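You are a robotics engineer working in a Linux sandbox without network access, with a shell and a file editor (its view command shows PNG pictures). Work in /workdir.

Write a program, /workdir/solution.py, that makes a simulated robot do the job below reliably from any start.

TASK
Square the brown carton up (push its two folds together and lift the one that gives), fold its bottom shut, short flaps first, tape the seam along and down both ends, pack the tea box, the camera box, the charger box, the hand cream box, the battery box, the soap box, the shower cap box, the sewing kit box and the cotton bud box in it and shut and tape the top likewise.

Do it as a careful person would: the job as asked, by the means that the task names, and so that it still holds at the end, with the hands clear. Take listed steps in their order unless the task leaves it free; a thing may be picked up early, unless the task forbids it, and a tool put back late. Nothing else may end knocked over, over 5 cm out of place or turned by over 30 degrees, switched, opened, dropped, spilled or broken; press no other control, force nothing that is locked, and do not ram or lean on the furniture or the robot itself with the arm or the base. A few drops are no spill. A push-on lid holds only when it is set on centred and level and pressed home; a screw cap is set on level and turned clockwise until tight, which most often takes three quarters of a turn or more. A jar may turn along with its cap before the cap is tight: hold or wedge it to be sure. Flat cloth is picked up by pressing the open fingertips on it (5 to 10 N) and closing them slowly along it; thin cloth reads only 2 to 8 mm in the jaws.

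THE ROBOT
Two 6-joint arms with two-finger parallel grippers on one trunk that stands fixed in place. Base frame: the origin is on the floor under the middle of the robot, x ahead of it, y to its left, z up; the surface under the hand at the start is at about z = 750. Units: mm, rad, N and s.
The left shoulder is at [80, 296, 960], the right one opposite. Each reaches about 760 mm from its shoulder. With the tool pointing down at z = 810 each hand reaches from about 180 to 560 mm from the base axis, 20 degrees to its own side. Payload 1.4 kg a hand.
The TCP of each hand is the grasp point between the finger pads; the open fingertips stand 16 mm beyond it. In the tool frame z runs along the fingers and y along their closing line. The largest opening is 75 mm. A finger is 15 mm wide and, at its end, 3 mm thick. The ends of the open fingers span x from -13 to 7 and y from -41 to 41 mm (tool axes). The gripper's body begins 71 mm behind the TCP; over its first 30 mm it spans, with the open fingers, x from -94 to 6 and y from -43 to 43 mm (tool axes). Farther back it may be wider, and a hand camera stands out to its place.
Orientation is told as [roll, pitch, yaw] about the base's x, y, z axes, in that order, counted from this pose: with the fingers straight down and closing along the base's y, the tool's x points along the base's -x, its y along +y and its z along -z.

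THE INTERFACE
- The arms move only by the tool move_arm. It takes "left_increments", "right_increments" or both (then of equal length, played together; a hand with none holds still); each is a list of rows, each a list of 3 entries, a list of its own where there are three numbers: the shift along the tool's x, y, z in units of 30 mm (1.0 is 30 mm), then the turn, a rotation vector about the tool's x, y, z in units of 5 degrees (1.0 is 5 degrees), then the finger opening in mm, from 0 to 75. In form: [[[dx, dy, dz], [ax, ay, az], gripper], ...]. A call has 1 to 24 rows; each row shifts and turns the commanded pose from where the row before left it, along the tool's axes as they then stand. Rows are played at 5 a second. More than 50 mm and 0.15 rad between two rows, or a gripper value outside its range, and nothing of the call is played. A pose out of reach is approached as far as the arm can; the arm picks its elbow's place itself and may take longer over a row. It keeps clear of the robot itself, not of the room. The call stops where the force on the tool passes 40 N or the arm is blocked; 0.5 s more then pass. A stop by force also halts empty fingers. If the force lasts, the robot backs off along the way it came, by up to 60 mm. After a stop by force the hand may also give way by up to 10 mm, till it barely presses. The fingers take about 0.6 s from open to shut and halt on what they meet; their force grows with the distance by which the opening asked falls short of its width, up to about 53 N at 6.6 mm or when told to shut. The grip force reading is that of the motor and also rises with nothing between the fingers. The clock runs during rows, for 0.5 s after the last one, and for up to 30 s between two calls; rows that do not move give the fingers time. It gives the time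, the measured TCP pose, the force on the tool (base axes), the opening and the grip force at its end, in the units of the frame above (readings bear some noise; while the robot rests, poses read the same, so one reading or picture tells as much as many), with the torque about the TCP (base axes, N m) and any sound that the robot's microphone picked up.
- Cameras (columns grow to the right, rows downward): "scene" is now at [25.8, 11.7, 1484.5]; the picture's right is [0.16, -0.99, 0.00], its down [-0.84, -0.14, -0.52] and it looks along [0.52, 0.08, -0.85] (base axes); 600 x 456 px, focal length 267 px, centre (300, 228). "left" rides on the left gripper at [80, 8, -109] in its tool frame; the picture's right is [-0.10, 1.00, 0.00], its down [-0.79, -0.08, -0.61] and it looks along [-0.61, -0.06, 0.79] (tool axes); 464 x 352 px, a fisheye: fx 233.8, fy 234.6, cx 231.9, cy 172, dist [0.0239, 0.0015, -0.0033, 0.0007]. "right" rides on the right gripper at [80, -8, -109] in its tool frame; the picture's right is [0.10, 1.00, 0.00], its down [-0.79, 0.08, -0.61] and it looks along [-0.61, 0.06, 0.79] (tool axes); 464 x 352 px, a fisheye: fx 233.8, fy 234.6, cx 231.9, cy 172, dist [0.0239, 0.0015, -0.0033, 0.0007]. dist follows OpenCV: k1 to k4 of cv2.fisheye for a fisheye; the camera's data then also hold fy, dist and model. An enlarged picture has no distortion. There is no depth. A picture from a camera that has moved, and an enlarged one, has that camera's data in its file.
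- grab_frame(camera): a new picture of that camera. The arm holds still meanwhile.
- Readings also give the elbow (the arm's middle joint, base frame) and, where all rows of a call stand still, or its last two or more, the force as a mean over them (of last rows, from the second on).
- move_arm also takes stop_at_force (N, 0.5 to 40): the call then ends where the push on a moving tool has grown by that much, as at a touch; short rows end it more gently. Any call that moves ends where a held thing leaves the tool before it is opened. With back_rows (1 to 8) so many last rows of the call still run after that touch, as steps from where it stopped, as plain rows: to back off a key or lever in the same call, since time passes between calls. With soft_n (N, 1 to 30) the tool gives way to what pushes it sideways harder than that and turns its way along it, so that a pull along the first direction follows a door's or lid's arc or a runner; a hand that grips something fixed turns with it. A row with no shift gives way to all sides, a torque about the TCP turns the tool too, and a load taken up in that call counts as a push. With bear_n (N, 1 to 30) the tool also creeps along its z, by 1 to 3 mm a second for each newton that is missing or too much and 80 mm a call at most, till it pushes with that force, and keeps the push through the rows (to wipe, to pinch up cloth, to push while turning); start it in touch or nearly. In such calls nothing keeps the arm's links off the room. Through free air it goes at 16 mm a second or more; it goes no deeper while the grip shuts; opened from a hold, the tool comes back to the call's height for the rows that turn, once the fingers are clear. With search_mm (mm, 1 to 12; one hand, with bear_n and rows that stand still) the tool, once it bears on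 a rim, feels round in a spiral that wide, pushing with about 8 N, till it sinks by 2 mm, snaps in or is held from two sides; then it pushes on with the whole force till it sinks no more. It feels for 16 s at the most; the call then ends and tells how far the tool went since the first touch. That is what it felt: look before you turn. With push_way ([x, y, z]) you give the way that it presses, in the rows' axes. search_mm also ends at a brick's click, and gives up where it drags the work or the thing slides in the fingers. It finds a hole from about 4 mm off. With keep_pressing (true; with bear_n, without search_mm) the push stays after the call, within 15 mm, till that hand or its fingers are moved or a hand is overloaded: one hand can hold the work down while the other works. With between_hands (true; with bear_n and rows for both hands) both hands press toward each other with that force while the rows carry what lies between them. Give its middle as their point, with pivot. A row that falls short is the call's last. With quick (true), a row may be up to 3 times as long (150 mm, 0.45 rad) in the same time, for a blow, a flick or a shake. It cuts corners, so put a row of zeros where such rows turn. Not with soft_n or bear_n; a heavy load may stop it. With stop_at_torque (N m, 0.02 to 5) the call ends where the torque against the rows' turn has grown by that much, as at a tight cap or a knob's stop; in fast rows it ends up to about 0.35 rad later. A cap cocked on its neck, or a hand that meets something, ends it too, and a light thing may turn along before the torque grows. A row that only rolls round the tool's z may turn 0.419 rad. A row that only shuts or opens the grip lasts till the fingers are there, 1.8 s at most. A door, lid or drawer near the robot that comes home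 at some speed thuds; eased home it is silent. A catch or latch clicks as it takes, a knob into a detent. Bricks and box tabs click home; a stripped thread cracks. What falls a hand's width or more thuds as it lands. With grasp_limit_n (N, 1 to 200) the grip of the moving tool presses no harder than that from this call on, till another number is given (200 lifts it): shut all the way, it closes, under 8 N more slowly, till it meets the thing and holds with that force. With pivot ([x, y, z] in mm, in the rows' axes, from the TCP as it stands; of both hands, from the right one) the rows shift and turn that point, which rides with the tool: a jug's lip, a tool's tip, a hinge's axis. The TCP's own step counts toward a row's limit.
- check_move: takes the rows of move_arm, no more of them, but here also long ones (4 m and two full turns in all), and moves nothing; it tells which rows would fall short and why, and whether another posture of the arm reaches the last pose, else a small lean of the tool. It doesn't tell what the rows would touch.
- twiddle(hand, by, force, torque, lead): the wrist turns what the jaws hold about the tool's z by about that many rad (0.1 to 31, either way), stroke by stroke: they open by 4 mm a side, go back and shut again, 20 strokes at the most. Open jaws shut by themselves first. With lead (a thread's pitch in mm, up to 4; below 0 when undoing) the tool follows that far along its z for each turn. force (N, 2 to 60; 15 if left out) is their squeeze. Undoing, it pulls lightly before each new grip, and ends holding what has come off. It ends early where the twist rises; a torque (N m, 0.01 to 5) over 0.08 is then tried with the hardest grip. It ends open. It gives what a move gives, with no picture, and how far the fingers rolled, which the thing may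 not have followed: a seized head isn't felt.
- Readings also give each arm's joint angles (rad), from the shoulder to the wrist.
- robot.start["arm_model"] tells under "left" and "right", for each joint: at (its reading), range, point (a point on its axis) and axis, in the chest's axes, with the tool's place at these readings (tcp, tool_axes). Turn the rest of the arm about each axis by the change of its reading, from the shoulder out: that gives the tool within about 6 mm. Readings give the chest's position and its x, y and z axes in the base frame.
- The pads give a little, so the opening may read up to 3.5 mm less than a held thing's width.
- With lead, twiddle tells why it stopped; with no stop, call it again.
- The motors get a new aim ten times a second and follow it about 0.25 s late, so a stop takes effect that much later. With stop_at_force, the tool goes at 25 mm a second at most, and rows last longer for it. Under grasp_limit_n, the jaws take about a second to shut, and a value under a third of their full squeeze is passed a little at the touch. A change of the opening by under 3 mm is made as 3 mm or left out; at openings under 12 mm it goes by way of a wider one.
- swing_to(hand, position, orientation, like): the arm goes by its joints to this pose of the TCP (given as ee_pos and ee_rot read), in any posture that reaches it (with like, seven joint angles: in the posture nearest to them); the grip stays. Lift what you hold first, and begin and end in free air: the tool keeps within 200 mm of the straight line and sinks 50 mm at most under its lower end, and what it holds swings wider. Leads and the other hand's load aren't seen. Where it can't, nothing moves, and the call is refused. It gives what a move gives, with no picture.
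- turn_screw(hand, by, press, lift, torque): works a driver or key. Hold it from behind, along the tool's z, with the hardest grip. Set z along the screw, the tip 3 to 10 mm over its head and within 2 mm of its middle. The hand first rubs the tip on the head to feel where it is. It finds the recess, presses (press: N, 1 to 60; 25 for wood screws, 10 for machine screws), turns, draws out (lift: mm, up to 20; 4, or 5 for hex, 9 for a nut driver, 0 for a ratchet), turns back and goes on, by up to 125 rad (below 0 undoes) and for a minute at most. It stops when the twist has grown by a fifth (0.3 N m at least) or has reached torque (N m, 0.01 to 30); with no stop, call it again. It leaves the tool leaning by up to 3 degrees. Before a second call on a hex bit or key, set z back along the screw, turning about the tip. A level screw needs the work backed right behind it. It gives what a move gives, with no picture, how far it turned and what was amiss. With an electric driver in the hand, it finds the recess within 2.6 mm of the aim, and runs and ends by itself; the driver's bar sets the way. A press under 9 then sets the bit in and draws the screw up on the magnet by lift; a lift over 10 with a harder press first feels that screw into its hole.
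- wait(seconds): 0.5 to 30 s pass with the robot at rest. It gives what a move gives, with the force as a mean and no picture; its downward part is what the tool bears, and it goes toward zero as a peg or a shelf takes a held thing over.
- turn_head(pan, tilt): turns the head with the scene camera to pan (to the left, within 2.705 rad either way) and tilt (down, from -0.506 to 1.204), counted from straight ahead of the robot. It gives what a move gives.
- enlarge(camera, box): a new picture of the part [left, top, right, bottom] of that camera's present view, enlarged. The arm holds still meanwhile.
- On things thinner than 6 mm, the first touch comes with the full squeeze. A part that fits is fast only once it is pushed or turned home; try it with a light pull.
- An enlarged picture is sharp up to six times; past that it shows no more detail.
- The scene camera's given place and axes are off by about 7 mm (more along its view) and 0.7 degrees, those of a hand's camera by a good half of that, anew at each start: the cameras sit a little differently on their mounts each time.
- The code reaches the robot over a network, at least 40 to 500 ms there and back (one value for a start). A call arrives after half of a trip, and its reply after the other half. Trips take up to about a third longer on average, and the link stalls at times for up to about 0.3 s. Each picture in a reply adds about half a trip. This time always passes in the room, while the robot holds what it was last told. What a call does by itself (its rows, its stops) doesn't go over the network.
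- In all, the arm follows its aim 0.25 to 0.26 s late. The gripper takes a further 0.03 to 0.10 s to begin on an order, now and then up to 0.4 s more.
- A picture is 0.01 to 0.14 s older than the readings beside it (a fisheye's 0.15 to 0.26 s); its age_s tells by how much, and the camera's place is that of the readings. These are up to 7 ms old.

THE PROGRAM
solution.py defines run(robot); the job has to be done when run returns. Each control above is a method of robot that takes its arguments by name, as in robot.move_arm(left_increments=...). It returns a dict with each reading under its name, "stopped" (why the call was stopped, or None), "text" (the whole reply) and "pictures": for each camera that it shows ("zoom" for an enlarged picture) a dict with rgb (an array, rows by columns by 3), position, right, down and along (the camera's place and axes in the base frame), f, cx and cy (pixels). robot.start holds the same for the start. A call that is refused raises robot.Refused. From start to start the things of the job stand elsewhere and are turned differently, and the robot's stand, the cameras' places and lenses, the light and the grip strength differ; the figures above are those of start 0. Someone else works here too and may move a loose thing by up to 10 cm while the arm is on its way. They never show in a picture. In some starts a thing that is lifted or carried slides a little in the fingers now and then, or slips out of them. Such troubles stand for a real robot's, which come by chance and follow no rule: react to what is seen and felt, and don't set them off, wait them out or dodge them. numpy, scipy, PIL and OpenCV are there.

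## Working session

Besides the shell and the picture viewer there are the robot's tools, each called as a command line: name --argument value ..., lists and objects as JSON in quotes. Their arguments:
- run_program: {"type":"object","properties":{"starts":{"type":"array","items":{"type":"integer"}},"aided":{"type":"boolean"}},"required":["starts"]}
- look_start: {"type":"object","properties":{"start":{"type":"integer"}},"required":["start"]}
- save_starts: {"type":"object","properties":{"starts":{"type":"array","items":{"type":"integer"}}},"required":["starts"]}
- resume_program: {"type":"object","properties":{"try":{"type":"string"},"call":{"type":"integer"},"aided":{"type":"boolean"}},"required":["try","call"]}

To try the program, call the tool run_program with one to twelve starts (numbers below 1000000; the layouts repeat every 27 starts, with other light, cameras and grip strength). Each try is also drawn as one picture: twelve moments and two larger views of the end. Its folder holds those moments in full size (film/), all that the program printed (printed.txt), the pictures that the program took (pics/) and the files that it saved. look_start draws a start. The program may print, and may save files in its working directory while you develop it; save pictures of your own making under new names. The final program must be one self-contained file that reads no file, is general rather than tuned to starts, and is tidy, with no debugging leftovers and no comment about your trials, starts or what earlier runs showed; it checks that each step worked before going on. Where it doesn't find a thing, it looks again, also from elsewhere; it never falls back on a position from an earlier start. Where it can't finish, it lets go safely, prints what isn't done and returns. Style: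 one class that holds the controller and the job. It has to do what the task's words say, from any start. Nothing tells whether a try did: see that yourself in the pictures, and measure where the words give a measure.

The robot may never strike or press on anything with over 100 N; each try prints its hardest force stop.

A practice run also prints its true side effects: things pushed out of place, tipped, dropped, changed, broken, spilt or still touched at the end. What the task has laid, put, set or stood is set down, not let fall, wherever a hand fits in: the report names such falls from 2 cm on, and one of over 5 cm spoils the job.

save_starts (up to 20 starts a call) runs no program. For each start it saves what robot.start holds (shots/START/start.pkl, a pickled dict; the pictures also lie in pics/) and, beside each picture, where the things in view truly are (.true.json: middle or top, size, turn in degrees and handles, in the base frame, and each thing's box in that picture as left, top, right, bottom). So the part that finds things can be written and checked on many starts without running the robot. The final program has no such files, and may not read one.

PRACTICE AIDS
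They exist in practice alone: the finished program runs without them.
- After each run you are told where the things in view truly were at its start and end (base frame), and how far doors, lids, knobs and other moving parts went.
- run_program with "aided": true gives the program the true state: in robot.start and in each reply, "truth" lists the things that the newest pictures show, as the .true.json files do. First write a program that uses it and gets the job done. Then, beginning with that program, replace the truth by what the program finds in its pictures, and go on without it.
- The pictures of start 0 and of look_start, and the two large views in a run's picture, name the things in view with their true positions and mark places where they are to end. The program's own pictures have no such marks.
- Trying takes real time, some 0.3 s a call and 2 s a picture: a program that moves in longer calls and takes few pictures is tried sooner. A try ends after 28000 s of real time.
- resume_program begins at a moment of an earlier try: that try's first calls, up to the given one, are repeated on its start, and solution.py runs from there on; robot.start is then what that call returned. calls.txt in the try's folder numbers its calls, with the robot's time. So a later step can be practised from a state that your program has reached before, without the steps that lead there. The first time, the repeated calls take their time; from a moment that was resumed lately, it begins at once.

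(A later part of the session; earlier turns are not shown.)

```bash
cd /workdir && cat src/c_look.py src/a_wcarton.py
```

```text
    # ---------------------------------------------------------------- looking

    def view_of(self, camera, picture):
        """The picture with its camera's corrected pose, and the robot marked as hiding things."""
        view, mount = make_view(picture), self.mount[camera]
        if camera == 'scene':
            view = view._replace(position=view.position + view.axes @ mount[:3], axes=view.axes @ spin(mount[3:]))
        else:
            (read_p, read_R), (p, R) = self.read_pose(camera), self.pose(camera)
            view = view._replace(position=p + R @ (read_R.T @ (view.position - read_p) + mount[:3]),
                                 axes=R @ spin(mount[3:]) @ read_R.T @ view.axes)
        for hand in HANDS:
            p, R = self.pose(hand)
            finger, other, body, camera_part = hand_parts(self.opening(hand))
            for part in finger, other, grid((-97, 0), (-75, 75), (-62, -90)):
                hide(view, p + part @ R.T)
            if hand != camera:
                ball = unit(grid(*[(-1, -0.4, 0.4, 1)] * 3)) * 55
                wrist, elbow = p - R @ vec(44, 0, 200), vec(*self.reading[hand + '_elbow'])
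                for part in (p + body @ R.T, p + np.r_[camera_part, [(0, 0, -120)]] @ R.T,
                             np.r_[wrist + ball, elbow + ball], np.r_[elbow + ball, arm_base(hand) + ball]):
                    hide(view, part)
        return view

    def look(self, camera):
        return self.view_of(camera, self.call('grab_frame', camera=camera)['pictures'][camera])

    def zoom(self, centre, radius):
        """The head camera's enlarged view of a place."""
        whole = 2 * self.head.middle + 1
        half = whole / whole[0] * min(self.head.focal[0] * radius / norm(centre - self.head.position) * 1.35, whole[0] / 2)
        middle = np.clip(project(self.head, centre), half, whole - half)
        reply = self.call('enlarge', camera='scene', box=[int(edge) for edge in (*(middle - half), *(middle + half))])
        return self.view_of('scene', reply['pictures']['zoom'])

    def spot_box(self, view, name, sides=1):
        """The best match for a box in a view, and its score: where it was, lying anywhere free, or tipped over."""
        was, tint = self.boxes.get(name), self.table_tint if view.dist is None else ground_tint(view)
        best = None, 0
        if was:
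            box, score = fit_box(view, was, (5, 5, 0, 5))
            best = box, 1.25 * score * likeness(view, name, box, tint)
        taken = [block for other, block in self.obstacles(name).items() if other != 'flat']
        for side in range(sides * (best[1] < 1.2)):
            box, score = find_box(view, name, np.roll(BOXES[name], side) / 2, self.table, tint, taken)
            if box and was:
                score *= 0.8 if norm(box.centre - was.centre) < 130 else 0.7
            best = max(best, (box, score * (0.85 if side else 1)), key=lambda match: match[1])
        return best

    def find_boxes(self, *needed):
        """Looks for the boxes on the table. Those that are not needed keep their places if they are hidden."""
        best = dict.fromkeys((*self.boxes, *needed), (None, 0))
        for attempt in range(4):
            views = [self.zoom(vec(*place, TABLE), 270 + 40 * attempt) for place in ((480, 270), (560, -110))]
            views += [self.look(hand) for hand in HANDS if attempt and self.boxes]
            for view, name in product(views, best):
                if 'carton' in self.fixtures:
                    hide(view, corners(self.fixtures['carton'], (-0.9, 0.9), (-0.9, 0.7), (0, 0.95)))
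                if best[name][1] < 1.4 and (name in needed or not attempt):
                    best[name] = max(best[name], self.spot_box(view, name, 3 if attempt else 1), key=lambda match: match[1])
            found = {name: box for name, (box, score) in best.items() if score > 0.9 - 0.07 * attempt * (name in needed)}
            if set(needed) <= set(found):
                return self.boxes.update(found)
            self.park(aside=(60, -60, -120, 0)[attempt])
        raise RuntimeError('cannot find the ' + ', '.join(set(needed) - set(found)) + ' box')

    def see_carton(self, place, spread, *states):
        """Finds the carton near a place (x, y, yaw, shear) in one of the states (lying, upright, folds); sets the frame."""
        place, spread = np.insert(vec(*place), 2, TABLE), np.insert(vec(*spread), 2, 0) + 0.01
        shifts = np.pad(np.r_[[ZERO], 45 * heading(np.arange(0, 360, 90))], ((0, 0), (0, 6)))
        for attempt in range(4):
            guesses = [(state[:2], np.r_[place, state[2]]) for state in states]
            view = self.zoom(np.mean([carton_panels(x[None], stance) for stance, x in guesses], (0, 1, 2, 3)), 200 + 2 * spread[0])
            brown = brownness(view, self.table_tint)
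            fit = fit_carton(view, brown, *guesses[0], spread)
            if len(states) > 1 or fit.quality < 0.74:
                fits = [fit_carton(view, brown, stance, x + shift, spread) for stance, x in guesses for shift in shifts]
                fit = max(fits, key=lambda each: each.explained * (0.1 + each.quality) ** 2 * (1.12 if each is fits[0] else 1))
            self.report_carton(guesses[0][1], fit)
            if fit.quality > 0.66 - 0.03 * attempt and norm(fit.x[:2] - place[:2]) < 60:
                break
            place[:2], spread[[0, 1, 3]], spread[5:] = fit.x[:2], (45, 45, 15), np.minimum(2 * spread[5:], 25)
        else:
            raise RuntimeError('cannot make out the carton')
        (self.lying, self.upright), self.centre, self.shear, self.folds = fit.stance, fit.x[:3], fit.x[4], fit.x[5:]
        shift = -85 * cos(self.shear) * heading(fit.x[3] - 90) if self.lying else (98.6 if self.upright else 182.6) * Z
        self.set_frame(self.centre + shift, fit.x[3])

    def see_standing(self, folds, doubt, moved=12):
        """Finds the standing carton again, given how doubtful its folds and its place are."""
        spread = moved, moved, moved / 2.5, 0 if self.taped else moved / 2.4, *np.broadcast_to(doubt, 4)
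        self.see_carton((*self.origin[:2], self.yaw, 90), spread, (False, self.upright, folds))

    def see_squared(self, *states, doubt=3):
        """Finds the squared carton when it may have slid or tipped into one of the states."""
        self.see_carton((*self.origin[:2], self.yaw, 90), (22, 22, 9, 0 if self.taped else 20, *[doubt] * 4), *states)

    def see_anew(self):
        """Finds out how the squared carton is after a mishap."""
        states = [(False, self.upright, folds) for folds in (OPEN, SPLAYED, CREASED, (85, 85, 0, 40), (85, 85, 40, 40), SHUT)]
        if not self.stacks:
            states += [(True, self.taped, OPEN), (False, self.taped, OPEN)]
        self.see_squared(*states, doubt=14)

    def see_flat(self, centre, spread):
        yaw = self.flat.yaw if 'flat' in self.fixtures else self.table.yaw
        self.see_carton((*centre[:2], yaw, 2), (spread, spread, 18, 0, *OPEN), (True, False, OPEN))
        self.flat = self.fixtures['flat'] = Block(self.at(85, 0, 0), self.yaw, vec(136, 205, 12))

    def on_table(self, ahead, left):
        """A point given from the middle of the table's front edge."""
        return self.table.centre + turn(Z, self.table.yaw) @ vec(ahead - 256, left, 0)

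    def see_table(self):
        """Finds the table, and with it the leaflet on it and the wall and the door's lever beside it."""
        self.head = self.look('scene')
        self.table, self.table_tint = find_table(self.head)
        for name, (ahead, left, up, *half) in FIXTURES.items():
            self.fixtures[name] = Block(self.on_table(ahead, left) + up * Z, self.table.yaw, vec(*half))

    def take_stock(self):
        """Finds the boxes and the carton, and calibrates the arms and cameras on the boxes."""
        self.rise()
        self.call('turn_head', pan=0, tilt=1.0)
        self.see_table()
        self.find_boxes(*BOXES)
        self.see_flat(self.on_table(165, -55), 60)
        self.calibrate({hand: self.survey(hand) for hand in HANDS})
        self.see_table()
        self.see_flat(self.flat.centre, 15)
        self.lane = np.clip(self.origin[1] - 30, -130, -75)

    # ---------------------------------------------------------------- calibration

    def vantage(self, hand, pitch, roll):
        """The pose with that wrist from which the hand's camera sees most of the boxes near by."""
        p = grid(np.arange(340, 620, 30), SIDE[hand] * np.arange(-30, 330, 30), (915,))
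        out = heading(bearing((p - arm_base(hand)).T))
        R = tool_axes(out * cos(pitch) - Z * sin(pitch), -out) @ turn(Z, roll * SIDE[hand])
        local = (np.array([box.centre for box in self.boxes.values()]) - p[:, None]) @ R - vec(80, 0, -109)
        tilt, aside = np.degrees(np.arctan2(-local[..., 0], local[..., 2])), np.abs(unit(local)[..., 1])
        worth = (tilt > 2) * (tilt < 45) * (aside < 0.65) * np.where(tilt > 28, 0.4, 1) * 300 / np.maximum(norm(local), 260)
        best = np.argmax(worth.sum(1) - 0.1 * self.awkwardness(hand, '', p, R, 75)[0])
        return way(p[best], R[best], 75)

    def sightings(self, view):
        """Where the boxes in a hand camera's view are, as the camera's present pose has it."""
        def outline(box):
            return box.centre + EDGES[:, ::3].reshape(-1, 3) * box.half @ turn(Z, -box.yaw)

        def open_to_view(name, box):
            rays = outline(box) + np.linspace(0, 0.5, 12)[:, None, None] * (view.position - outline(box))
            free = np.min([gap(other, rays).min(0) for key, other in self.boxes.items() if key != name], 0) > 0
            return (free * sample(view.clear, project(view, outline(box)))).mean()

        def score(x, reach):
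            Q = spin(x[:, :3])
            return sum(box_score(view, box.half, view.position + x[:, 3:] + Q @ (box.centre - view.position),
                                 Q @ turn(Z, box.yaw), reach) for box in near.values())

        near = {name: box for name, box in self.boxes.items()
                if norm(box.centre - view.position) < 480 and open_to_view(name, box) > 0.5}
        if len(near) < 2:
            return {}
        x = climb(score, np.zeros(6), (2.5, 2.5, 2.5, 8, 8, 6), 20, 240)[0]
        Q = spin(x[:3])
        given, view = view, view._replace(position=view.position - Q.T @ x[3:], axes=Q.T @ view.axes)
        fits = {name: fit_box(view, box, (3, 3, 3, 3)) for name, box in near.items() if open_to_view(name, box) > 0.8}
        return {name: given.position + Q @ (box.centre - view.position) for name, (box, score) in fits.items() if score > 1}

    def survey(self, hand):
        """What the hand's camera sees of the boxes and of its own fingertips, in the tool frame."""
        seen, views = [], []
        for pitch, roll in (80, 0), (72, -85), (52, 0), (66, 70):
            self.swing(**{hand: self.vantage(hand, pitch, roll)})
            view, (p, R) = self.look(hand), self.pose(hand)
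            views.append(view.sharp[..., 2])
            seen += [(self.joints(hand), name, RANGE * (point - view.position) @ R) for name, point in self.sightings(view).items()]
        guesses = project(view, p + FINGERTIPS @ R.T)
        pixels = np.array([fingertip_pixel(np.max(views, 0), guess) for guess in guesses])
        tips = sight(view, pixels) @ view.axes.T @ R if abs(np.diff((pixels - guesses)[:, 1])) < 6 else np.zeros((2, 3))
        self.park(hand)
        return seen, tips, (view.position - p) @ R

    def calibrate(self, surveys):
        """Finds the errors of the joints' readings and of the three cameras' mounts."""
        def boxes(error):
            eye, rays = self.head.position + self.head.axes @ error[:3], centres - self.head.position
            rays = rays @ self.head.axes @ spin(error[3:]).T @ self.head.axes.T
            return dict(zip(self.boxes, eye + rays * (centres[:, 2:] - eye[2]) / rays[:, 2:]))

        def residuals(x):
            places, parts = boxes(x[:6]), []
            for hand, error in zip(HANDS, x[6:].reshape(2, 12)):
                seen, tips, eye = surveys[hand]
                joints, names, rays = map(np.array, zip(*seen))
                p, R = forward(hand, joints + np.radians(error[:6]))
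                eye, rays = eye + error[6:9], rays @ spin(error[9:]).T
                miss = np.einsum('nji,nj->ni', R, [places[name] for name in names] - p) - eye - rays
                miss -= 0.75 * unit(rays) * (miss * unit(rays)).sum(1, keepdims=True)
                parts += [miss * 90 / norm(rays)[:, None], 2 * np.cross(FINGERTIPS - eye, tips @ spin(error[9:]).T)]
            return np.concatenate(parts)

        centres = np.array([box.centre for box in self.boxes.values()])
        x = refine(residuals, vec(4, 4, 9, *[0.4] * 3, *[0.45, 0.6, 0.8, 1.3, 1.3, 1.6, 5, 3, 6, 0.3, 0.3, 0.3] * 2))
        if np.median(norm(residuals(x))) > 2:
            raise RuntimeError('the cameras do not agree on where the boxes are')
        self.mount['scene'] = x[:6]
        self.boxes = {name: self.boxes[name]._replace(centre=centre) for name, centre in boxes(x[:6]).items()}
        for hand, error in zip(HANDS, x[6:].reshape(2, 12)):
            self.offset[hand], self.mount[hand] = np.radians(error[:6]), error[6:]
            self.want[hand] = way(*self.pose(hand), self.want[hand][2])


def carton_panels(x, stance):
    """The corners of the walls and flaps for rows of (x, y, z, yaw, shear, the four folds at the open end)."""
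    lying, shut = stance
    u, v = heading(x[:, 3] - 90), heading(x[:, 3])
    mouth, across = (-v, Z + 0 * v) if lying else (Z + 0 * v, v)
    shear = x[:, 4:5]
    slant = u * cos(shear) + across * sin(shear)
    middle = x[:, :3] + Z * (5 + 84 * np.abs(sin(shear)) if lying else 52 if shut else 136)
    square = (u * sin(shear) - across * cos(shear))
    panels = []
    for i, (along, half, out, apart) in enumerate(((slant, 85, -square, -120 * u), (slant, 85, square, 120 * u),
                                                   (u, 120, -across, -85 * slant), (u, 120, across, 85 * slant))):
        centre, (height, inset) = middle + apart + 2.5 * out, (46.6, 5) if i < 2 else (51, 2)
        strips = [(centre - height * mouth, centre + height * mouth, half + 1)]
        for end, fold in (1, x[:, 5 + i, None]), (-1, 90.0 * shut):
            hinge = centre + end * height * mouth
            strips.append((hinge, hinge + (136 - height) * (end * mouth * cos(fold) - out * sin(fold)), half - inset))
        panels += [np.stack([a - w * along, a + w * along, b + w * along, b - w * along], 1) for a, b, w in strips]
    return np.stack(panels, 1)


def _segments():
    """Short stretches of all panels' edges, as weights of the panels' corners."""
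    corners, found = np.eye(48).reshape(12, 4, 48), []
    for panel, side in grid(range(12), range(4)).astype(int):
        if side or panel % 3:
            share = np.linspace(0.04, 0.96, 10 if side % 2 else 20).reshape(-1, 5, 1)
            found += list(corners[panel, side] * (1 - share) + corners[panel, (side + 1) % 4] * share)
    return np.array(found)


SEGMENTS = _segments()


def unhidden(eye, points, panels):
    """Which points no panel hides from the eye."""
    frame = np.stack([panels[:, 1] - panels[:, 0], panels[:, 3] - panels[:, 0]], -1)
    normal = unit(np.cross(frame[..., 0], frame[..., 1]))
    inward = np.linalg.inv(np.concatenate([frame, normal[..., None]], -1))
    start, end = (np.einsum('kij,...kj->...ki', inward, p[..., None, :] - panels[:, 0]) for p in (eye, points))
    crossing = start + (end - start) * (start[..., 2:] / (start[..., 2:] - end[..., 2:] + 1e-9))
    covers = (start[..., 2] * end[..., 2] < 0) & (np.abs(end[..., 2]) > 3) & (np.abs(crossing[..., :2] - 0.5) < 0.52).all(-1)
    return ~covers.any(-1)


def snap(view, lines, x, start, spread, reach):
    """Moves the parameters x so that the lines(x) come to lie on edges within reach pixels of them."""
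    probes = np.eye(len(x)) * 0.1
    pixels = project(view, lines(x + np.r_[probes[:1] * 0, probes]))
    normal = unit(pixels[0, :, -1] - pixels[0, :, 0] + 1e-6)[:, ::-1] * (1, -1)
    slopes = ((pixels[1:] - pixels[0]).mean(2) * normal).sum(-1).T / 0.1 * spread
    offsets = np.arange(-reach - 1, reach + 1.1, 0.5)
    band = pixels[0][:, None] + offsets[:, None, None] * normal[:, None, None]
    profile, seen = sample(view.sharp, band).mean(2), sample(view.clear, band).min((1, 2)) > 0.99
    strength = contrast(profile[:, 4:] - profile[:, :-4]) * np.exp(-(offsets[2:-2] / reach) ** 2 / 2) * seen[:, None]
    offset, trust = offsets[2:-2][strength.argmax(1)], np.maximum(strength.max(1) - 0.2, 0)
    step = np.zeros(len(x))
    for scale in reach, reach / 2, 1.2, 1.2:
        weight = trust / (1 + ((offset - slopes @ step) / scale) ** 2)
        step = np.linalg.lstsq(np.r_[slopes * weight[:, None], np.eye(len(x))],
                               np.r_[offset * weight, (start - x) / spread], rcond=None)[0]
    return x + step * spread


def fit_carton(view, brown, stance, start, spread):
    """The carton's parameters that match the picture, first by its brown area, then by its edges.

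    Also gives how many of the picture's edges it explains, and as its quality the share of its own edges that show."""
    def cover(corners):
        mask = np.zeros(small.shape, np.uint8)
        for panel in np.clip(corners * 4, -9000, 9000).astype(np.int32):
            cv2.fillConvexPoly(mask, panel, 1, shift=4)
        return mask

    def area_score(tries, _):
        areas = [small[cover(corners) > 0].sum() for corners in project(view, carton_panels(tries, stance))]
        return areas - 3 * norm((tries - start) / spread) ** 2

    def lines(tries):
        return (segments.reshape(-1, 48) @ carton_panels(tries, stance).reshape(-1, 48, 3)).reshape(len(tries), -1, 5, 3)

    small = ((brown - 0.5) * view.clear)[::4, ::4]
    x = climb(area_score, start, spread, 16, 150)[0]
    for reach in 12, 9, 6, 4, 3, 2:
        panels = carton_panels(x[None], stance)[0]
        segments = SEGMENTS[unhidden(view.position, SEGMENTS @ panels.reshape(48, 3), panels).all(1)]
        x = snap(view, lines, x, start, spread, reach)
    inside = cover(project(view, panels))
    around = cv2.dilate(inside, np.ones((9, 9))) - cv2.dilate(inside, np.ones((3, 3)))
    filled = (small * inside > 0).sum() > 3 * (small * inside < 0).sum() and (small * around > 0).sum() < 0.2 * around.sum()
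    step, seen = steps(view, lines(x[None])[0], 1.5)
    quality = filled * (np.clip(contrast(step) / 0.6, 0, 1) * seen).sum() / (seen.sum() + 1)
    edges = cv2.Canny(np.uint8(np.clip(cv2.GaussianBlur(view.sharp[..., 2], (0, 0), 1) * 80 - 200, 0, 255)), 10, 22)
    drawn = cv2.polylines(0 * edges, project(view, lines(x[None])[0]).astype(np.int32), False, 1, 6)
    return Fit((edges * drawn * view.clear > 0).sum() * (1 + filled), quality, stance, x)


def brownness(view, table_tint):
    red, blue = np.moveaxis(view.sharp[..., :2] - table_tint, -1, 0)
    return (red > 0.1) & (red < 0.48) & (np.abs(blue + 1.35 * red) < 0.04 + 0.4 * red) | orangeness(view, table_tint)


def orangeness(view, table_tint):
    red, blue = np.moveaxis(view.sharp[..., :2] - table_tint, -1, 0)
    return (red > 0.3) & (red - blue > 1.0)
```

```bash
cd /workdir && for s in 18 19; do echo "=== $s"; sed -n '/^--ck.* short /,$p' runs/122_start$s/log.txt | grep -v "^  File\|^    .*[(~^]\|^Traceback" | cut -c1-170 | head -50; done; cat dev/d.py | head -120
```

```text
=== 18
--ck 333 short t 560.7
346 carton 458 -137 13 92 90 90 0 90 S q=0.92 
353 carton 415 -156 27 90 90 90 38 90 S q=0.88 
358 carton 416 -157 28 89 90 90 84 88 S q=0.94 
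--ck 358 long t 616.2
362 gun [ 343. -656.] 21 m=0.39 None
371 roller [ 0.6  2.9 14.4] m=0.97 seen [161.7  14.6  34.3]
376 lays ['nothing'] l tip=[-83.  -6.   9.] err=[-7. -6.  2.] op=52.7 r tip=[130.   1.  -2.] err=[-4.  1.  4.] op=21.7 
378 lays ['rip', 'rip'] rip, rip l tip=[-79.  -4.   9.] err=[-3. -5.  2.] op=52.7 r tip=[36. -2. 20.] err=[ 1. -2.  1.] op=21.7 
382 roller [ 0.3  2.3 14.2] m=0.98 seen [166.   0.  37.]
385 lays ['rip'] rip l tip=[-82.  -5.   9.] err=[-6. -5.  2.] op=52.7 r tip=[133.   1.  -6.] err=[-1.  1.  0.] op=21.7 
387 lays ['rip', 'rip'] rip, rip l tip=[-78.  -4.   9.] err=[-3. -5.  2.] op=52.7 r tip=[36.  1. 20.] err=[1. 1. 1.] op=21.7 
393 lays ['rip', 'rip', 'rip', 'rip'] rip, rip rip, rip l tip=[-81.  64.   9.] err=[-1. -0. -1.] op=0.0 r tip=[-112.    1.   19.] err=[-0.  1. -0.] op=21.7 
395 lays ['snap', 'rip'] snap, rip l tip=[-81.  64.   9.] err=[-1. -0. -1.] op=0.0 r tip=[-138.   -2.  -53.] err=[-1. -2. -3.] op=21.7 
409 carton 416 -156 28 90 90 90 81 83 S q=0.85  snap
410 tape heard False covered 1.00
TROUBLE 410 <lambda>:2013 close:1527 tape:1514
Trouble: the tape does not cover the seam and both ends
419 carton 416 -156 27 90 -15 36 20 32 S q=0.83 
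TROUBLE 424 <lambda>:2013 close:1524 fold_long_flaps:1356 pinch_long_flap:1340 check_pinch:1184
Trouble: the left hand does not hold its flap
433 carton 416 -155 28 90 -15 35 20 32 S q=0.82 
TROUBLE 438 <lambda>:2013 close:1524 fold_long_flaps:1356 pinch_long_flap:1340 check_pinch:1184
Trouble: the left hand does not hold its flap
447 carton 416 -155 27 90 -20 35 20 32 S q=0.80 
TROUBLE 452 <lambda>:2013 close:1524 fold_long_flaps:1356 pinch_long_flap:1340 check_pinch:1184
Trouble: the left hand does not hold its flap
463 gun [ 345. -662.] 21 m=0.83 None
473 gun [ 610. -530.] -10 m=0.83 None
476 gun [ 609. -529.] -12 m=0.82 None
485 gun [ 618. -535.] -12 m=0.83 None
488 gun [ 615. -538.] -13 m=0.74 None
496 gun [ 594. -528.] -13 m=0.83 None
Not done: shutting and taping the bottom, turning the carton over, packing the boxes, shutting and taping the top.
=== 19
--ck 244 short t 436.3
257 carton 468 -136 18 89 90 90 0 89 S q=0.88 
264 carton 433 -148 29 90 90 90 34 90 S q=0.85 
269 carton 434 -147 29 89 90 90 90 91 S q=0.90 
--ck 269 long t 491.9
273 gun [ 376. -619.] 22 m=0.66 None
281 roller [ 0.6  2.9 13.8] m=0.97 seen [161.5  13.3  33.8]
284 lays ['rip'] rip l tip=[-76.  -7.  10.] err=[-1. -6.  3.] op=52.6 r tip=[134.  -0.  -3.] err=[ 0. -0.  3.] op=21.8 
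286 lays ['rip', 'rip'] rip, rip l tip=[-76.  -6.  10.] err=[-1. -6.  3.] op=52.6 r tip=[40. -2. 20.] err=[ 5. -2.  1.] op=21.8 
292 lays ['rip', 'rip', 'rip', 'rip', 'rip'] rip, rip, rip rip, rip l tip=[-79.  64.   8.] err=[ 1.  0. -2.] op=0.0 r tip=[-107.   -4.   13.] err=[ 5. -4. -6.] op=21.8 
294 lays ['nothing'] l tip=[-79.  64.   8.] err=[ 1.  0. -2.] op=0.0 r tip=[-137.    1.  -47.] err=[-0.  1.  3.] op=21.8 
308 carton 434 -149 29 90 90 90 87 87 S q=0.85  snap
309 tape heard False covered 1.00
TROUBLE 309 <lambda>:2013 close:1527 tape:1514
Trouble: the tape does not cover the seam and both ends
318 carton 434 -148 29 89 -16 38 18 34 S q=0.82 
TROUBLE 324 <lambda>:2013 close:1524 fold_long_flaps:1356 pinch_long_flap:1340 check_pinch:1184
Trouble: the left hand does not hold its flap
333 carton 434 -148 29 89 -15 37 18 34 S q=0.82 
TROUBLE 338 <lambda>:2013 close:1524 fold_long_flaps:1356 pinch_long_flap:1340 check_pinch:1184
Trouble: the left hand does not hold its flap
347 carton 434 -148 29 90 -16 38 18 34 S q=0.83 
TROUBLE 352 <lambda>:2013 close:1524 fold_long_flaps:1356 pinch_long_flap:1340 check_pinch:1184
Trouble: the left hand does not hold its flap
363 gun [ 381. -631.] 23 m=0.83 None
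371 gun [ 524. -462.] -9 m=0.83 None
374 gun [ 534. -464.] -8 m=0.83 None
382 gun [ 520. -449.] -12 m=0.83 None
Not done: shutting and taping the bottom, turning the carton over, packing the boxes, shutting and taping the top.
import sys, pickle, glob, time, os
np.set_printoptions(precision=1,suppress=True,linewidth=200)
class Dev(Packer):
    def __init__(s,robot,resume=None,old=None):
        s.T={}; s.n=0; s.cam=None
        Packer.__init__(s,robot)
        s.note(robot.start)
        if resume=='auto':
            import pickle
            key=(round(robot.start['t'],1),tuple(robot.start['left_ee_pos']),tuple(robot.start['right_ee_pos'])); resume=None
            if 'DRY' in globals(): f=DRYCK
            else: f=max((f for f in glob.glob(f'/workdir/runs/1*/ck_*_*.pkl')+glob.glob(f'/workdir/runs/2*/ck_*_*.pkl') if abs(float(f[:-4].split('_')[-1])-key[0])<2 and np.allclose(pickle.load(open(f,'rb'))['key'],key[1]+key[2],atol=2)),key=os.path.getmtime)
            s.__dict__.update(pickle.load(open(f,'rb'))); s.tr=0; s.n0=s.n
        if resume:
            s.__dict__.update(pickle.load(open(glob.glob(f'/workdir/runs/{resume[0]:03d}_*{resume[2] if len(resume)>2 else ""}/ck_{resume[1]}.pkl')[0],'rb')))
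        if old:
            cmd,grip,mem,s.n,s.T=pickle.load(open(glob.glob(f'/workdir/runs/{old[0]:03d}_*/ck_{old[1]}.pkl')[0],'rb')); s.cam=mem.get('cam')
            s.sent={h:tuple(cmd[h][:2]) for h in HANDS}; s.want={h:way(*cmd[h][:2],grip[h]) for h in HANDS}
    def note(s,r):
        for t in r.get('truth') or []: s.T[t['name']]=t
        if r.get('pictures'): s.lasttruth=r.get('truth') or []
        if 'scene' in r.get('pictures',{}): s.cam={k:v for k,v in r['pictures']['scene'].items() if k!='rgb'}
    def call(s,c,**a):
        r=Packer.call(s,c,**a); s.n+=1; s.note(r)
        if r.get('stopped'): print('STOP',s.n,r['stopped'][:110])
        for l in r['text'].split('\n'):
            if not l.startswith(('t:','left_','right_','chest','head pan','heard','left joints','right joints','stopped','stops so')) and c=='move_arm' and l.strip(): print('TEXT',s.n,l[:200])
        return r
    def ck(s,tag=''):
        s.key=(*s.reading['left_ee_pos'],*s.reading['right_ee_pos']); s.stage=tag
        pickle.dump({k:v for k,v in s.__dict__.items() if k not in('robot','reading','last')},open(f'ck_{s.n}_{round(s.reading["t"],1)}.pkl','wb')); print('--ck',s.n,tag,'t',s.reading['t'])
    def view_of(s,c,pic):
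        v=Packer.view_of(s,c,pic); s.last=(c,pic,v.position,v.axes,np.packbits(v.clear>0)); return v
    def keep(s,kind,*a): pickle.dump((s.last,getattr(s,'table_tint',None),a),open(f'v_{s.n:04d}_{kind}.pkl','wb'))
    def report(s,g,box,seen,score):
        t=s.T.get(g.name+' box'); s.keep('box',g,box,seen,t)
        print(f"{s.n} {g.name[:5]} {g.hand[0]} {'grasp' if g.width else 'pull'} c={g.cost:.0f} pitch={np.degrees(np.arcsin(-g.R[2,2])):.0f} at={box.centre.round()} d={(seen.centre-box.centre).round()},{seen.yaw-box.yaw:.0f} sc={score:.1f}",t and f"true={(seen.centre-t['centre']).round()},{wrap(seen.yaw-t['yaw'],180):.0f} tilt={t.get('tilt')}")
    def report_carton(s,x,fit):
        st,f=fit[2:]
        out=''; tr=None
        if s.reading.get('truth') or s.T:
            s.T={t['name']:t for t in s.lasttruth}|{k:v for k,v in s.T.items() if 'carton' not in k}
            if any('brown carton' in k for k in s.T):
                oo,R,sh,n=s.tcarton(); c=oo+R@vec(85*cos(sh),0,86*sin(sh)); ax=R[:,2]@(Z if st[0] else heading(f[3]))
                tr=(c,bearing(R[:,0])+90,sh if ax>0 else 180-sh); out=f'err={(f[:2]-c[:2]).round()} {f[3]-tr[1]:.1f} sh{f[4]-tr[2]:.0f}'
        s.keep('carton',st,x,f,tr); print(f'{s.n} carton',*f[[0,1,3,4,5,6,7,8] if sum(abs(f[5:]))>2 else [0,1,3,4]].round().astype(int),'SL'[st[0]],f'q={fit.quality:.2f}',out,end=''); s.ang2()
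    def calibrate(s,sv):
        print('sightings',[len(sv[h][0]) for h in HANDS],[bool(sv[h][1].any()) for h in HANDS]); Packer.calibrate(s,sv)
        print('cal',*[np.degrees(s.offset[h]) for h in HANDS],*s.mount.values())
        if s.T: print('world',np.mean([b.centre-s.T[n+' box']['centre'] for n,b in s.boxes.items() if n+' box' in s.T],0))
    def brief(s,h=None):
        if h:
            e=s.pose(h)[0]-s.want[h][0]
            if norm(e)>3.5: print('    err',sys._getframe(1).f_code.co_name,e.round(),'op',s.opening(h))
            return
        for h in HANDS:
            p,R=s.pose(h); c,C=s.want[h][:2]; d=p+R@s.contact[h]-s.origin; e=p+R@s.contact[h]-c-C@s.contact[h]; A=np.c_[s.u,s.v,Z]
            if abs(d@s.u)<260: print(f'{h[0]} tip={(d@A).round()} err={(e@A).round()} op={s.opening(h)}',end=' ')
        print()
    def show(s,*hs,tag=''):
        for h in hs or HANDS:
            p,R=s.pose(h); c,C=s.want[h][:2]
            print(f"{tag} {h[0]} p={p} err={p-c} {np.degrees(rotvec(R@C.T))} F={s.reading[h+'_wrist_force']} op={s.opening(h)}")
    def pic(s,c='scene'): return s.call('grab_frame',camera=c)['pictures'][c]
    def zo(s,P,w=130):
        from vis import proj
        if s.cam is None: s.pic()
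        u=np.clip(proj(s.cam,P),[w,w*.76],[600-w,456-w*.76]); s.T={k:v for k,v in s.T.items() if 'carton' not in k}
        s.call('enlarge',camera='scene',box=[int(b) for b in(u[0]-w,u[1]-w*.76,u[0]+w,u[1]+w*.76)]); s.ang()
    def ang(s):
        print('   ',{''.join(w[0] for w in n.replace('brown carton ','').replace('back','Back').split()):round(t['now']) for n,t in sorted(s.T.items()) if 'now' in t}, [s.T['brown carton'][k] for k in('centre','yaw','tilt')] if 'brown carton' in s.T else None,[x[7:] for x in s.sounds]); s.sounds=[]

    # ---- truth in place of vision
    def fresh(s,P=None,w=150):
        s.T={k:v for k,v in s.T.items() if 'carton' not in k}
        if P is None: s.pic()
        else:
            from vis import proj
            if s.cam is None: s.pic()
            u=np.clip(proj(s.cam,P),[w,w*.76],[600-w,456-w*.76]); s.call('enlarge',camera='scene',box=[int(b) for b in(u[0]-w,u[1]-w*.76,u[0]+w,u[1]+w*.76)])
    def tcarton(s):
        """front wall centre, axes (u, toward top flaps, inward), shear"""
        T={k.replace('brown carton','').strip():t for k,t in s.T.items() if 'brown carton' in k}
        def res(x):
            R=Rotation.from_rotvec(x[3:6]).as_matrix(); t=vec(cos(x[6]*50),0,sin(x[6]*50)); A=vec(-120,0,2); B=vec(120,0,2); n=vec(t[2],0,-t[0])
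            W={'front':ZERO,'right':B+85*t+1.8*n,'left':A+85*t-1.8*n,'back':(A+B)/2+170*t+vec(0,0,1.8+6*cos(x[6]*50)**8)}; out=[]; w=lambda p:x[:3]*100+R@p
            for k,e in T.items():
                p=k.split()
                if k=='': out.append(w(ZERO)-e['centre'])
                elif k=='inside': out.append(w(vec(0,-45,86))-e['top'])
                elif p[1]=='wall':
                    out+=[w(W[p[0]])-e['centre'],.7*(w({'right':B,'left':A+170*t,'back':B+170*t}[p[0]])-e['pivot'])]
                else: out.append(w(W[p[0]]+Y*(1 if p[1]=='top' else -1)*(46.6 if p[0] in('left','right') else 51))-e['pivot'])
                if 'axis' in e:
                    d={'wall':Y,'front':X,'back':X,'left':t,'right':t}['wall' if p[1]=='wall' else p[0]]; out.append(60*np.cross(R@d,e['axis']))
                if 'yaw' in e: out.append([60*sin(bearing(R[:,0])-e['yaw'])])
                if k.endswith('wall') and 'now' in e: out.append([3*(x[6]*50-(180-e['now'] if p[0]=='back' else e['now']))])
            return np.concatenate(out)
        best=min((least_squares(res,np.r_[4.5,-1,8.5,rotvec(turn(Z,-90)@turn(X,-a)),b]) for a,b in((0,.04),(0,1.5),(90,1.7),(180,1.8),(270,1.8))),key=lambda r:r.cost); x=best.x
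        return x[:3]*100,Rotation.from_rotvec(x[3:6]).as_matrix(),x[6]*50,len(T)
    def where(s,P=None,w=150,tag=''):
        s.fresh(P,w); o,R,sh,n=s.tcarton(); c=o+R@vec(85*cos(sh),0,86*sin(sh))
        print(f'  {tag} mid=%d,%d,%d'%tuple(c),f'y{bearing(R[:,0])+90:.0f} phi{np.degrees(np.arctan2(-R[2,1],R[2,2]))%360:.0f} r{np.degrees(R[2,0]):.0f} sh{sh:.0f}',end=''); s.ang2(); return o,R,sh,c
    def ang2(s):
        print('',*[''.join(w[0] for w in n.replace('brown carton ','').replace('back','Back').split()[:2])+str(round(t['now'])) for n,t in sorted(s.T.items()) if 'now' in t and 'flap' in n and abs(t['now'])>3],*[x[7:] for x in s.sounds]); s.sounds=[]
    def report_gun(s,p,yaw,m):
        t={t['name']:t for t in s.lasttruth}.get('blue tape gun') if getattr(s,'lasttruth',0) else None
        s.keep('gun',[p+ring(r,np.arange(0,361,10))@turn(Z,-yaw) for r in(37.5,55)]+[p+np.array([[-108,-11,15],[12,-11,15],[12,11,15],[-108,11,15],[-108,-11,15]])@turn(Z,-yaw)])
        print(s.n,'gun',p[:2].round(),round(yaw),f'm={m:.2f}',t and f"err={(p-t['handles'][0]-48*heading(t['yaw']))[:2].round()} {yaw-t['yaw']:.0f} tilt={t['tilt']}")
    def note_(s,tag):
        if getattr(s,'quiet',0) or not s.T: return
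        o=s.where(s.origin if s.origin[2]>800 else None,130,tag=f'{s.n} {tag}')
        if s.origin[2]>800 and tag not in('turning','near','squeezed') and norm((o[3]-s.origin)[:2])>45: raise RuntimeError('carton moved')
    def troller(s):
        if not s.T or s.quiet: return
        s.T.pop('blue tape gun',0); s.pic(); s.T.get('blue tape gun') or s.pic('right')
        if 'blue tape gun' not in s.T: return
        t=s.T['blue tape gun']; d=vec(*t['centre'])-t['handles'][0]
        p,R=s.pose(RIGHT); n=unit(R[:,2]-unit(d)*(unit(d)@R[:,2])); e=unit(d); f=np.cross(n,e)
        ang=np.degrees(np.arctan2(17.7,93.7)); a=e*cos(ang)+f*sin(ang); b=e*sin(ang)-f*cos(ang)
```

```bash
cd /workdir && ls runs/122_start18 | grep -v "^ck_\|^v_" ; ls runs/122_start18/film
```

```text
calls.txt
film
film.png
log.txt
pics
printed.txt
solution.py
src_all.py
src_d.py
src_e1.py
00_0s.png
01_44s.png
02_72s.png
03_108s.png
04_156s.png
05_223s.png
06_280s.png
07_391s.png
08_540s.png
09_671s.png
10_787s.png
11_884s.png
```

```bash
cd /workdir && for d in runs/11[5-9]_* runs/122_*; do grep -h " lays " $d/log.txt | grep "tip=\[-1[0-9][0-9]" | sed "s/^/${d#runs/} /; s/lays//; s/op=[0-9.]*//g; s/\[['a-z, ]*\]//; s/  */ /g" | cut -c1-150 | grep -v "r tip=\[-1[01]"; done | head -70
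```

```text
115_start9 591 rip, snap, rip l tip=[-79. 64. 8.] err=[ 1. 0. -2.] r tip=[-137. -2. -52.] err=[ 0. -2. -2.] 
117_start9 594 rip, snap, rip l tip=[-79. 63. 8.] err=[ 1. -1. -2.] r tip=[-137. -3. -52.] err=[-0. -3. -2.] 
118_start9 587 rip, snap, rip l tip=[-80. 63. 9.] err=[ 0. -1. -1.] r tip=[-137. -3. -54.] err=[-0. -3. -4.] 
119_start1000 293 rip l tip=[-81. 65. 13.] err=[-1. 1. 3.] r tip=[-138. -0. -47.] err=[-1. -0. 3.] 
119_start1002 327 rip l tip=[-79. 65. 13.] err=[1. 1. 3.] r tip=[-138. -1. -49.] err=[-1. -1. 1.] 
119_start1002 695 rip, snap, rip l tip=[-80. 62. 13.] err=[ 0. -2. 3.] r tip=[-137. -1. -49.] err=[-0. -1. 1.] 
119_start1006 274 rip l tip=[-79. 66. 15.] err=[1. 2. 5.] r tip=[-138. -1. -49.] err=[-1. -1. 1.] 
119_start1007 373 rip l tip=[-79. 61. 5.] err=[ 1. -3. -5.] r tip=[-137. 2. -49.] err=[0. 2. 1.] 
119_start1007 877 rip, snap, rip l tip=[-80. 65. 5.] err=[-0. 1. -5.] r tip=[-137. 2. -51.] err=[-0. 2. -1.] 
119_start1009 329 rip l tip=[-81. 64. 8.] err=[-1. 0. -2.] r tip=[-137. 0. -46.] err=[0. 0. 4.] 
119_start1009 743 rip, snap, rip l tip=[-81. 62. 8.] err=[-1. -2. -2.] r tip=[-137. -1. -49.] err=[ 0. -1. 1.] 
119_start1011 306 rip l tip=[-81. 64. 7.] err=[-1. 0. -3.] r tip=[-138. 2. -51.] err=[-1. 2. -1.] 
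119_start1011 701 rip, snap, rip l tip=[-79. 64. 6.] err=[ 1. 0. -4.] r tip=[-138. -1. -49.] err=[-1. -1. 1.] 
122_start1001 350 rip l tip=[-80. 61. 4.] err=[ 0. -3. -6.] r tip=[-138. 2. -49.] err=[-1. 2. 1.] 
122_start1006 244 rip l tip=[-79. 63. 15.] err=[ 1. -1. 5.] r tip=[-138. 0. -49.] err=[-1. 0. 1.] 
122_start1006 582 rip, snap, rip l tip=[-79. 62. 17.] err=[ 1. -2. 7.] r tip=[-138. 0. -50.] err=[-1. 0. -0.] 
122_start14 295 rip l tip=[-80. 62. 13.] err=[-0. -2. 3.] r tip=[-137. 1. -48.] err=[0. 1. 2.] 
122_start14 681 rip, snap, rip l tip=[-81. 61. 14.] err=[-1. -3. 4.] r tip=[-137. 0. -48.] err=[0. 0. 2.] 
122_start16 302 rip l tip=[-84. 61. 4.] err=[-4. -3. -6.] r tip=[-136. -2. -47.] err=[ 1. -2. 3.] 
122_start16 658 rip, snap, rip l tip=[-82. 62. 5.] err=[-2. -2. -5.] r tip=[-136. -2. -49.] err=[ 1. -2. 1.] 
122_start17 257 rip l tip=[-80. 61. 5.] err=[ 0. -3. -5.] r tip=[-137. 0. -50.] err=[-0. 0. -0.] 
122_start18 395 snap, rip l tip=[-81. 64. 9.] err=[-1. -0. -1.] r tip=[-138. -2. -53.] err=[-1. -2. -3.] 
122_start19 294 l tip=[-79. 64. 8.] err=[ 1. 0. -2.] r tip=[-137. 1. -47.] err=[-0. 1. 3.] 
122_start20 463 rip l tip=[-101. 1. 10.] err=[-16. -1. 3.] r tip=[131. -1. -5.] err=[-3. -1. 1.] 
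122_start20 473 rip l tip=[-80. 68. 16.] err=[0. 4. 6.] r tip=[-137. 2. -49.] err=[0. 2. 1.] 
122_start21 301 rip l tip=[-79. 63. 5.] err=[ 1. -1. -5.] r tip=[-138. 1. -50.] err=[-1. 1. -0.] 
122_start21 673 l tip=[-82. 65. 7.] err=[-2. 1. -3.] r tip=[-138. -1. -48.] err=[-1. -1. 2.] 
122_start21 730 rip, snap, rip l tip=[-79. 66. 7.] err=[ 1. 2. -3.] r tip=[-137. -3. -50.] err=[-0. -3. -0.] 
122_start22 312 rip l tip=[-79. 63. 12.] err=[ 1. -1. 2.] r tip=[-137. -0. -48.] err=[-0. -0. 2.] 
122_start22 676 l tip=[-78. 63. 13.] err=[ 2. -1. 3.] r tip=[-137. -4. -50.] err=[-0. -4. 0.] 
```

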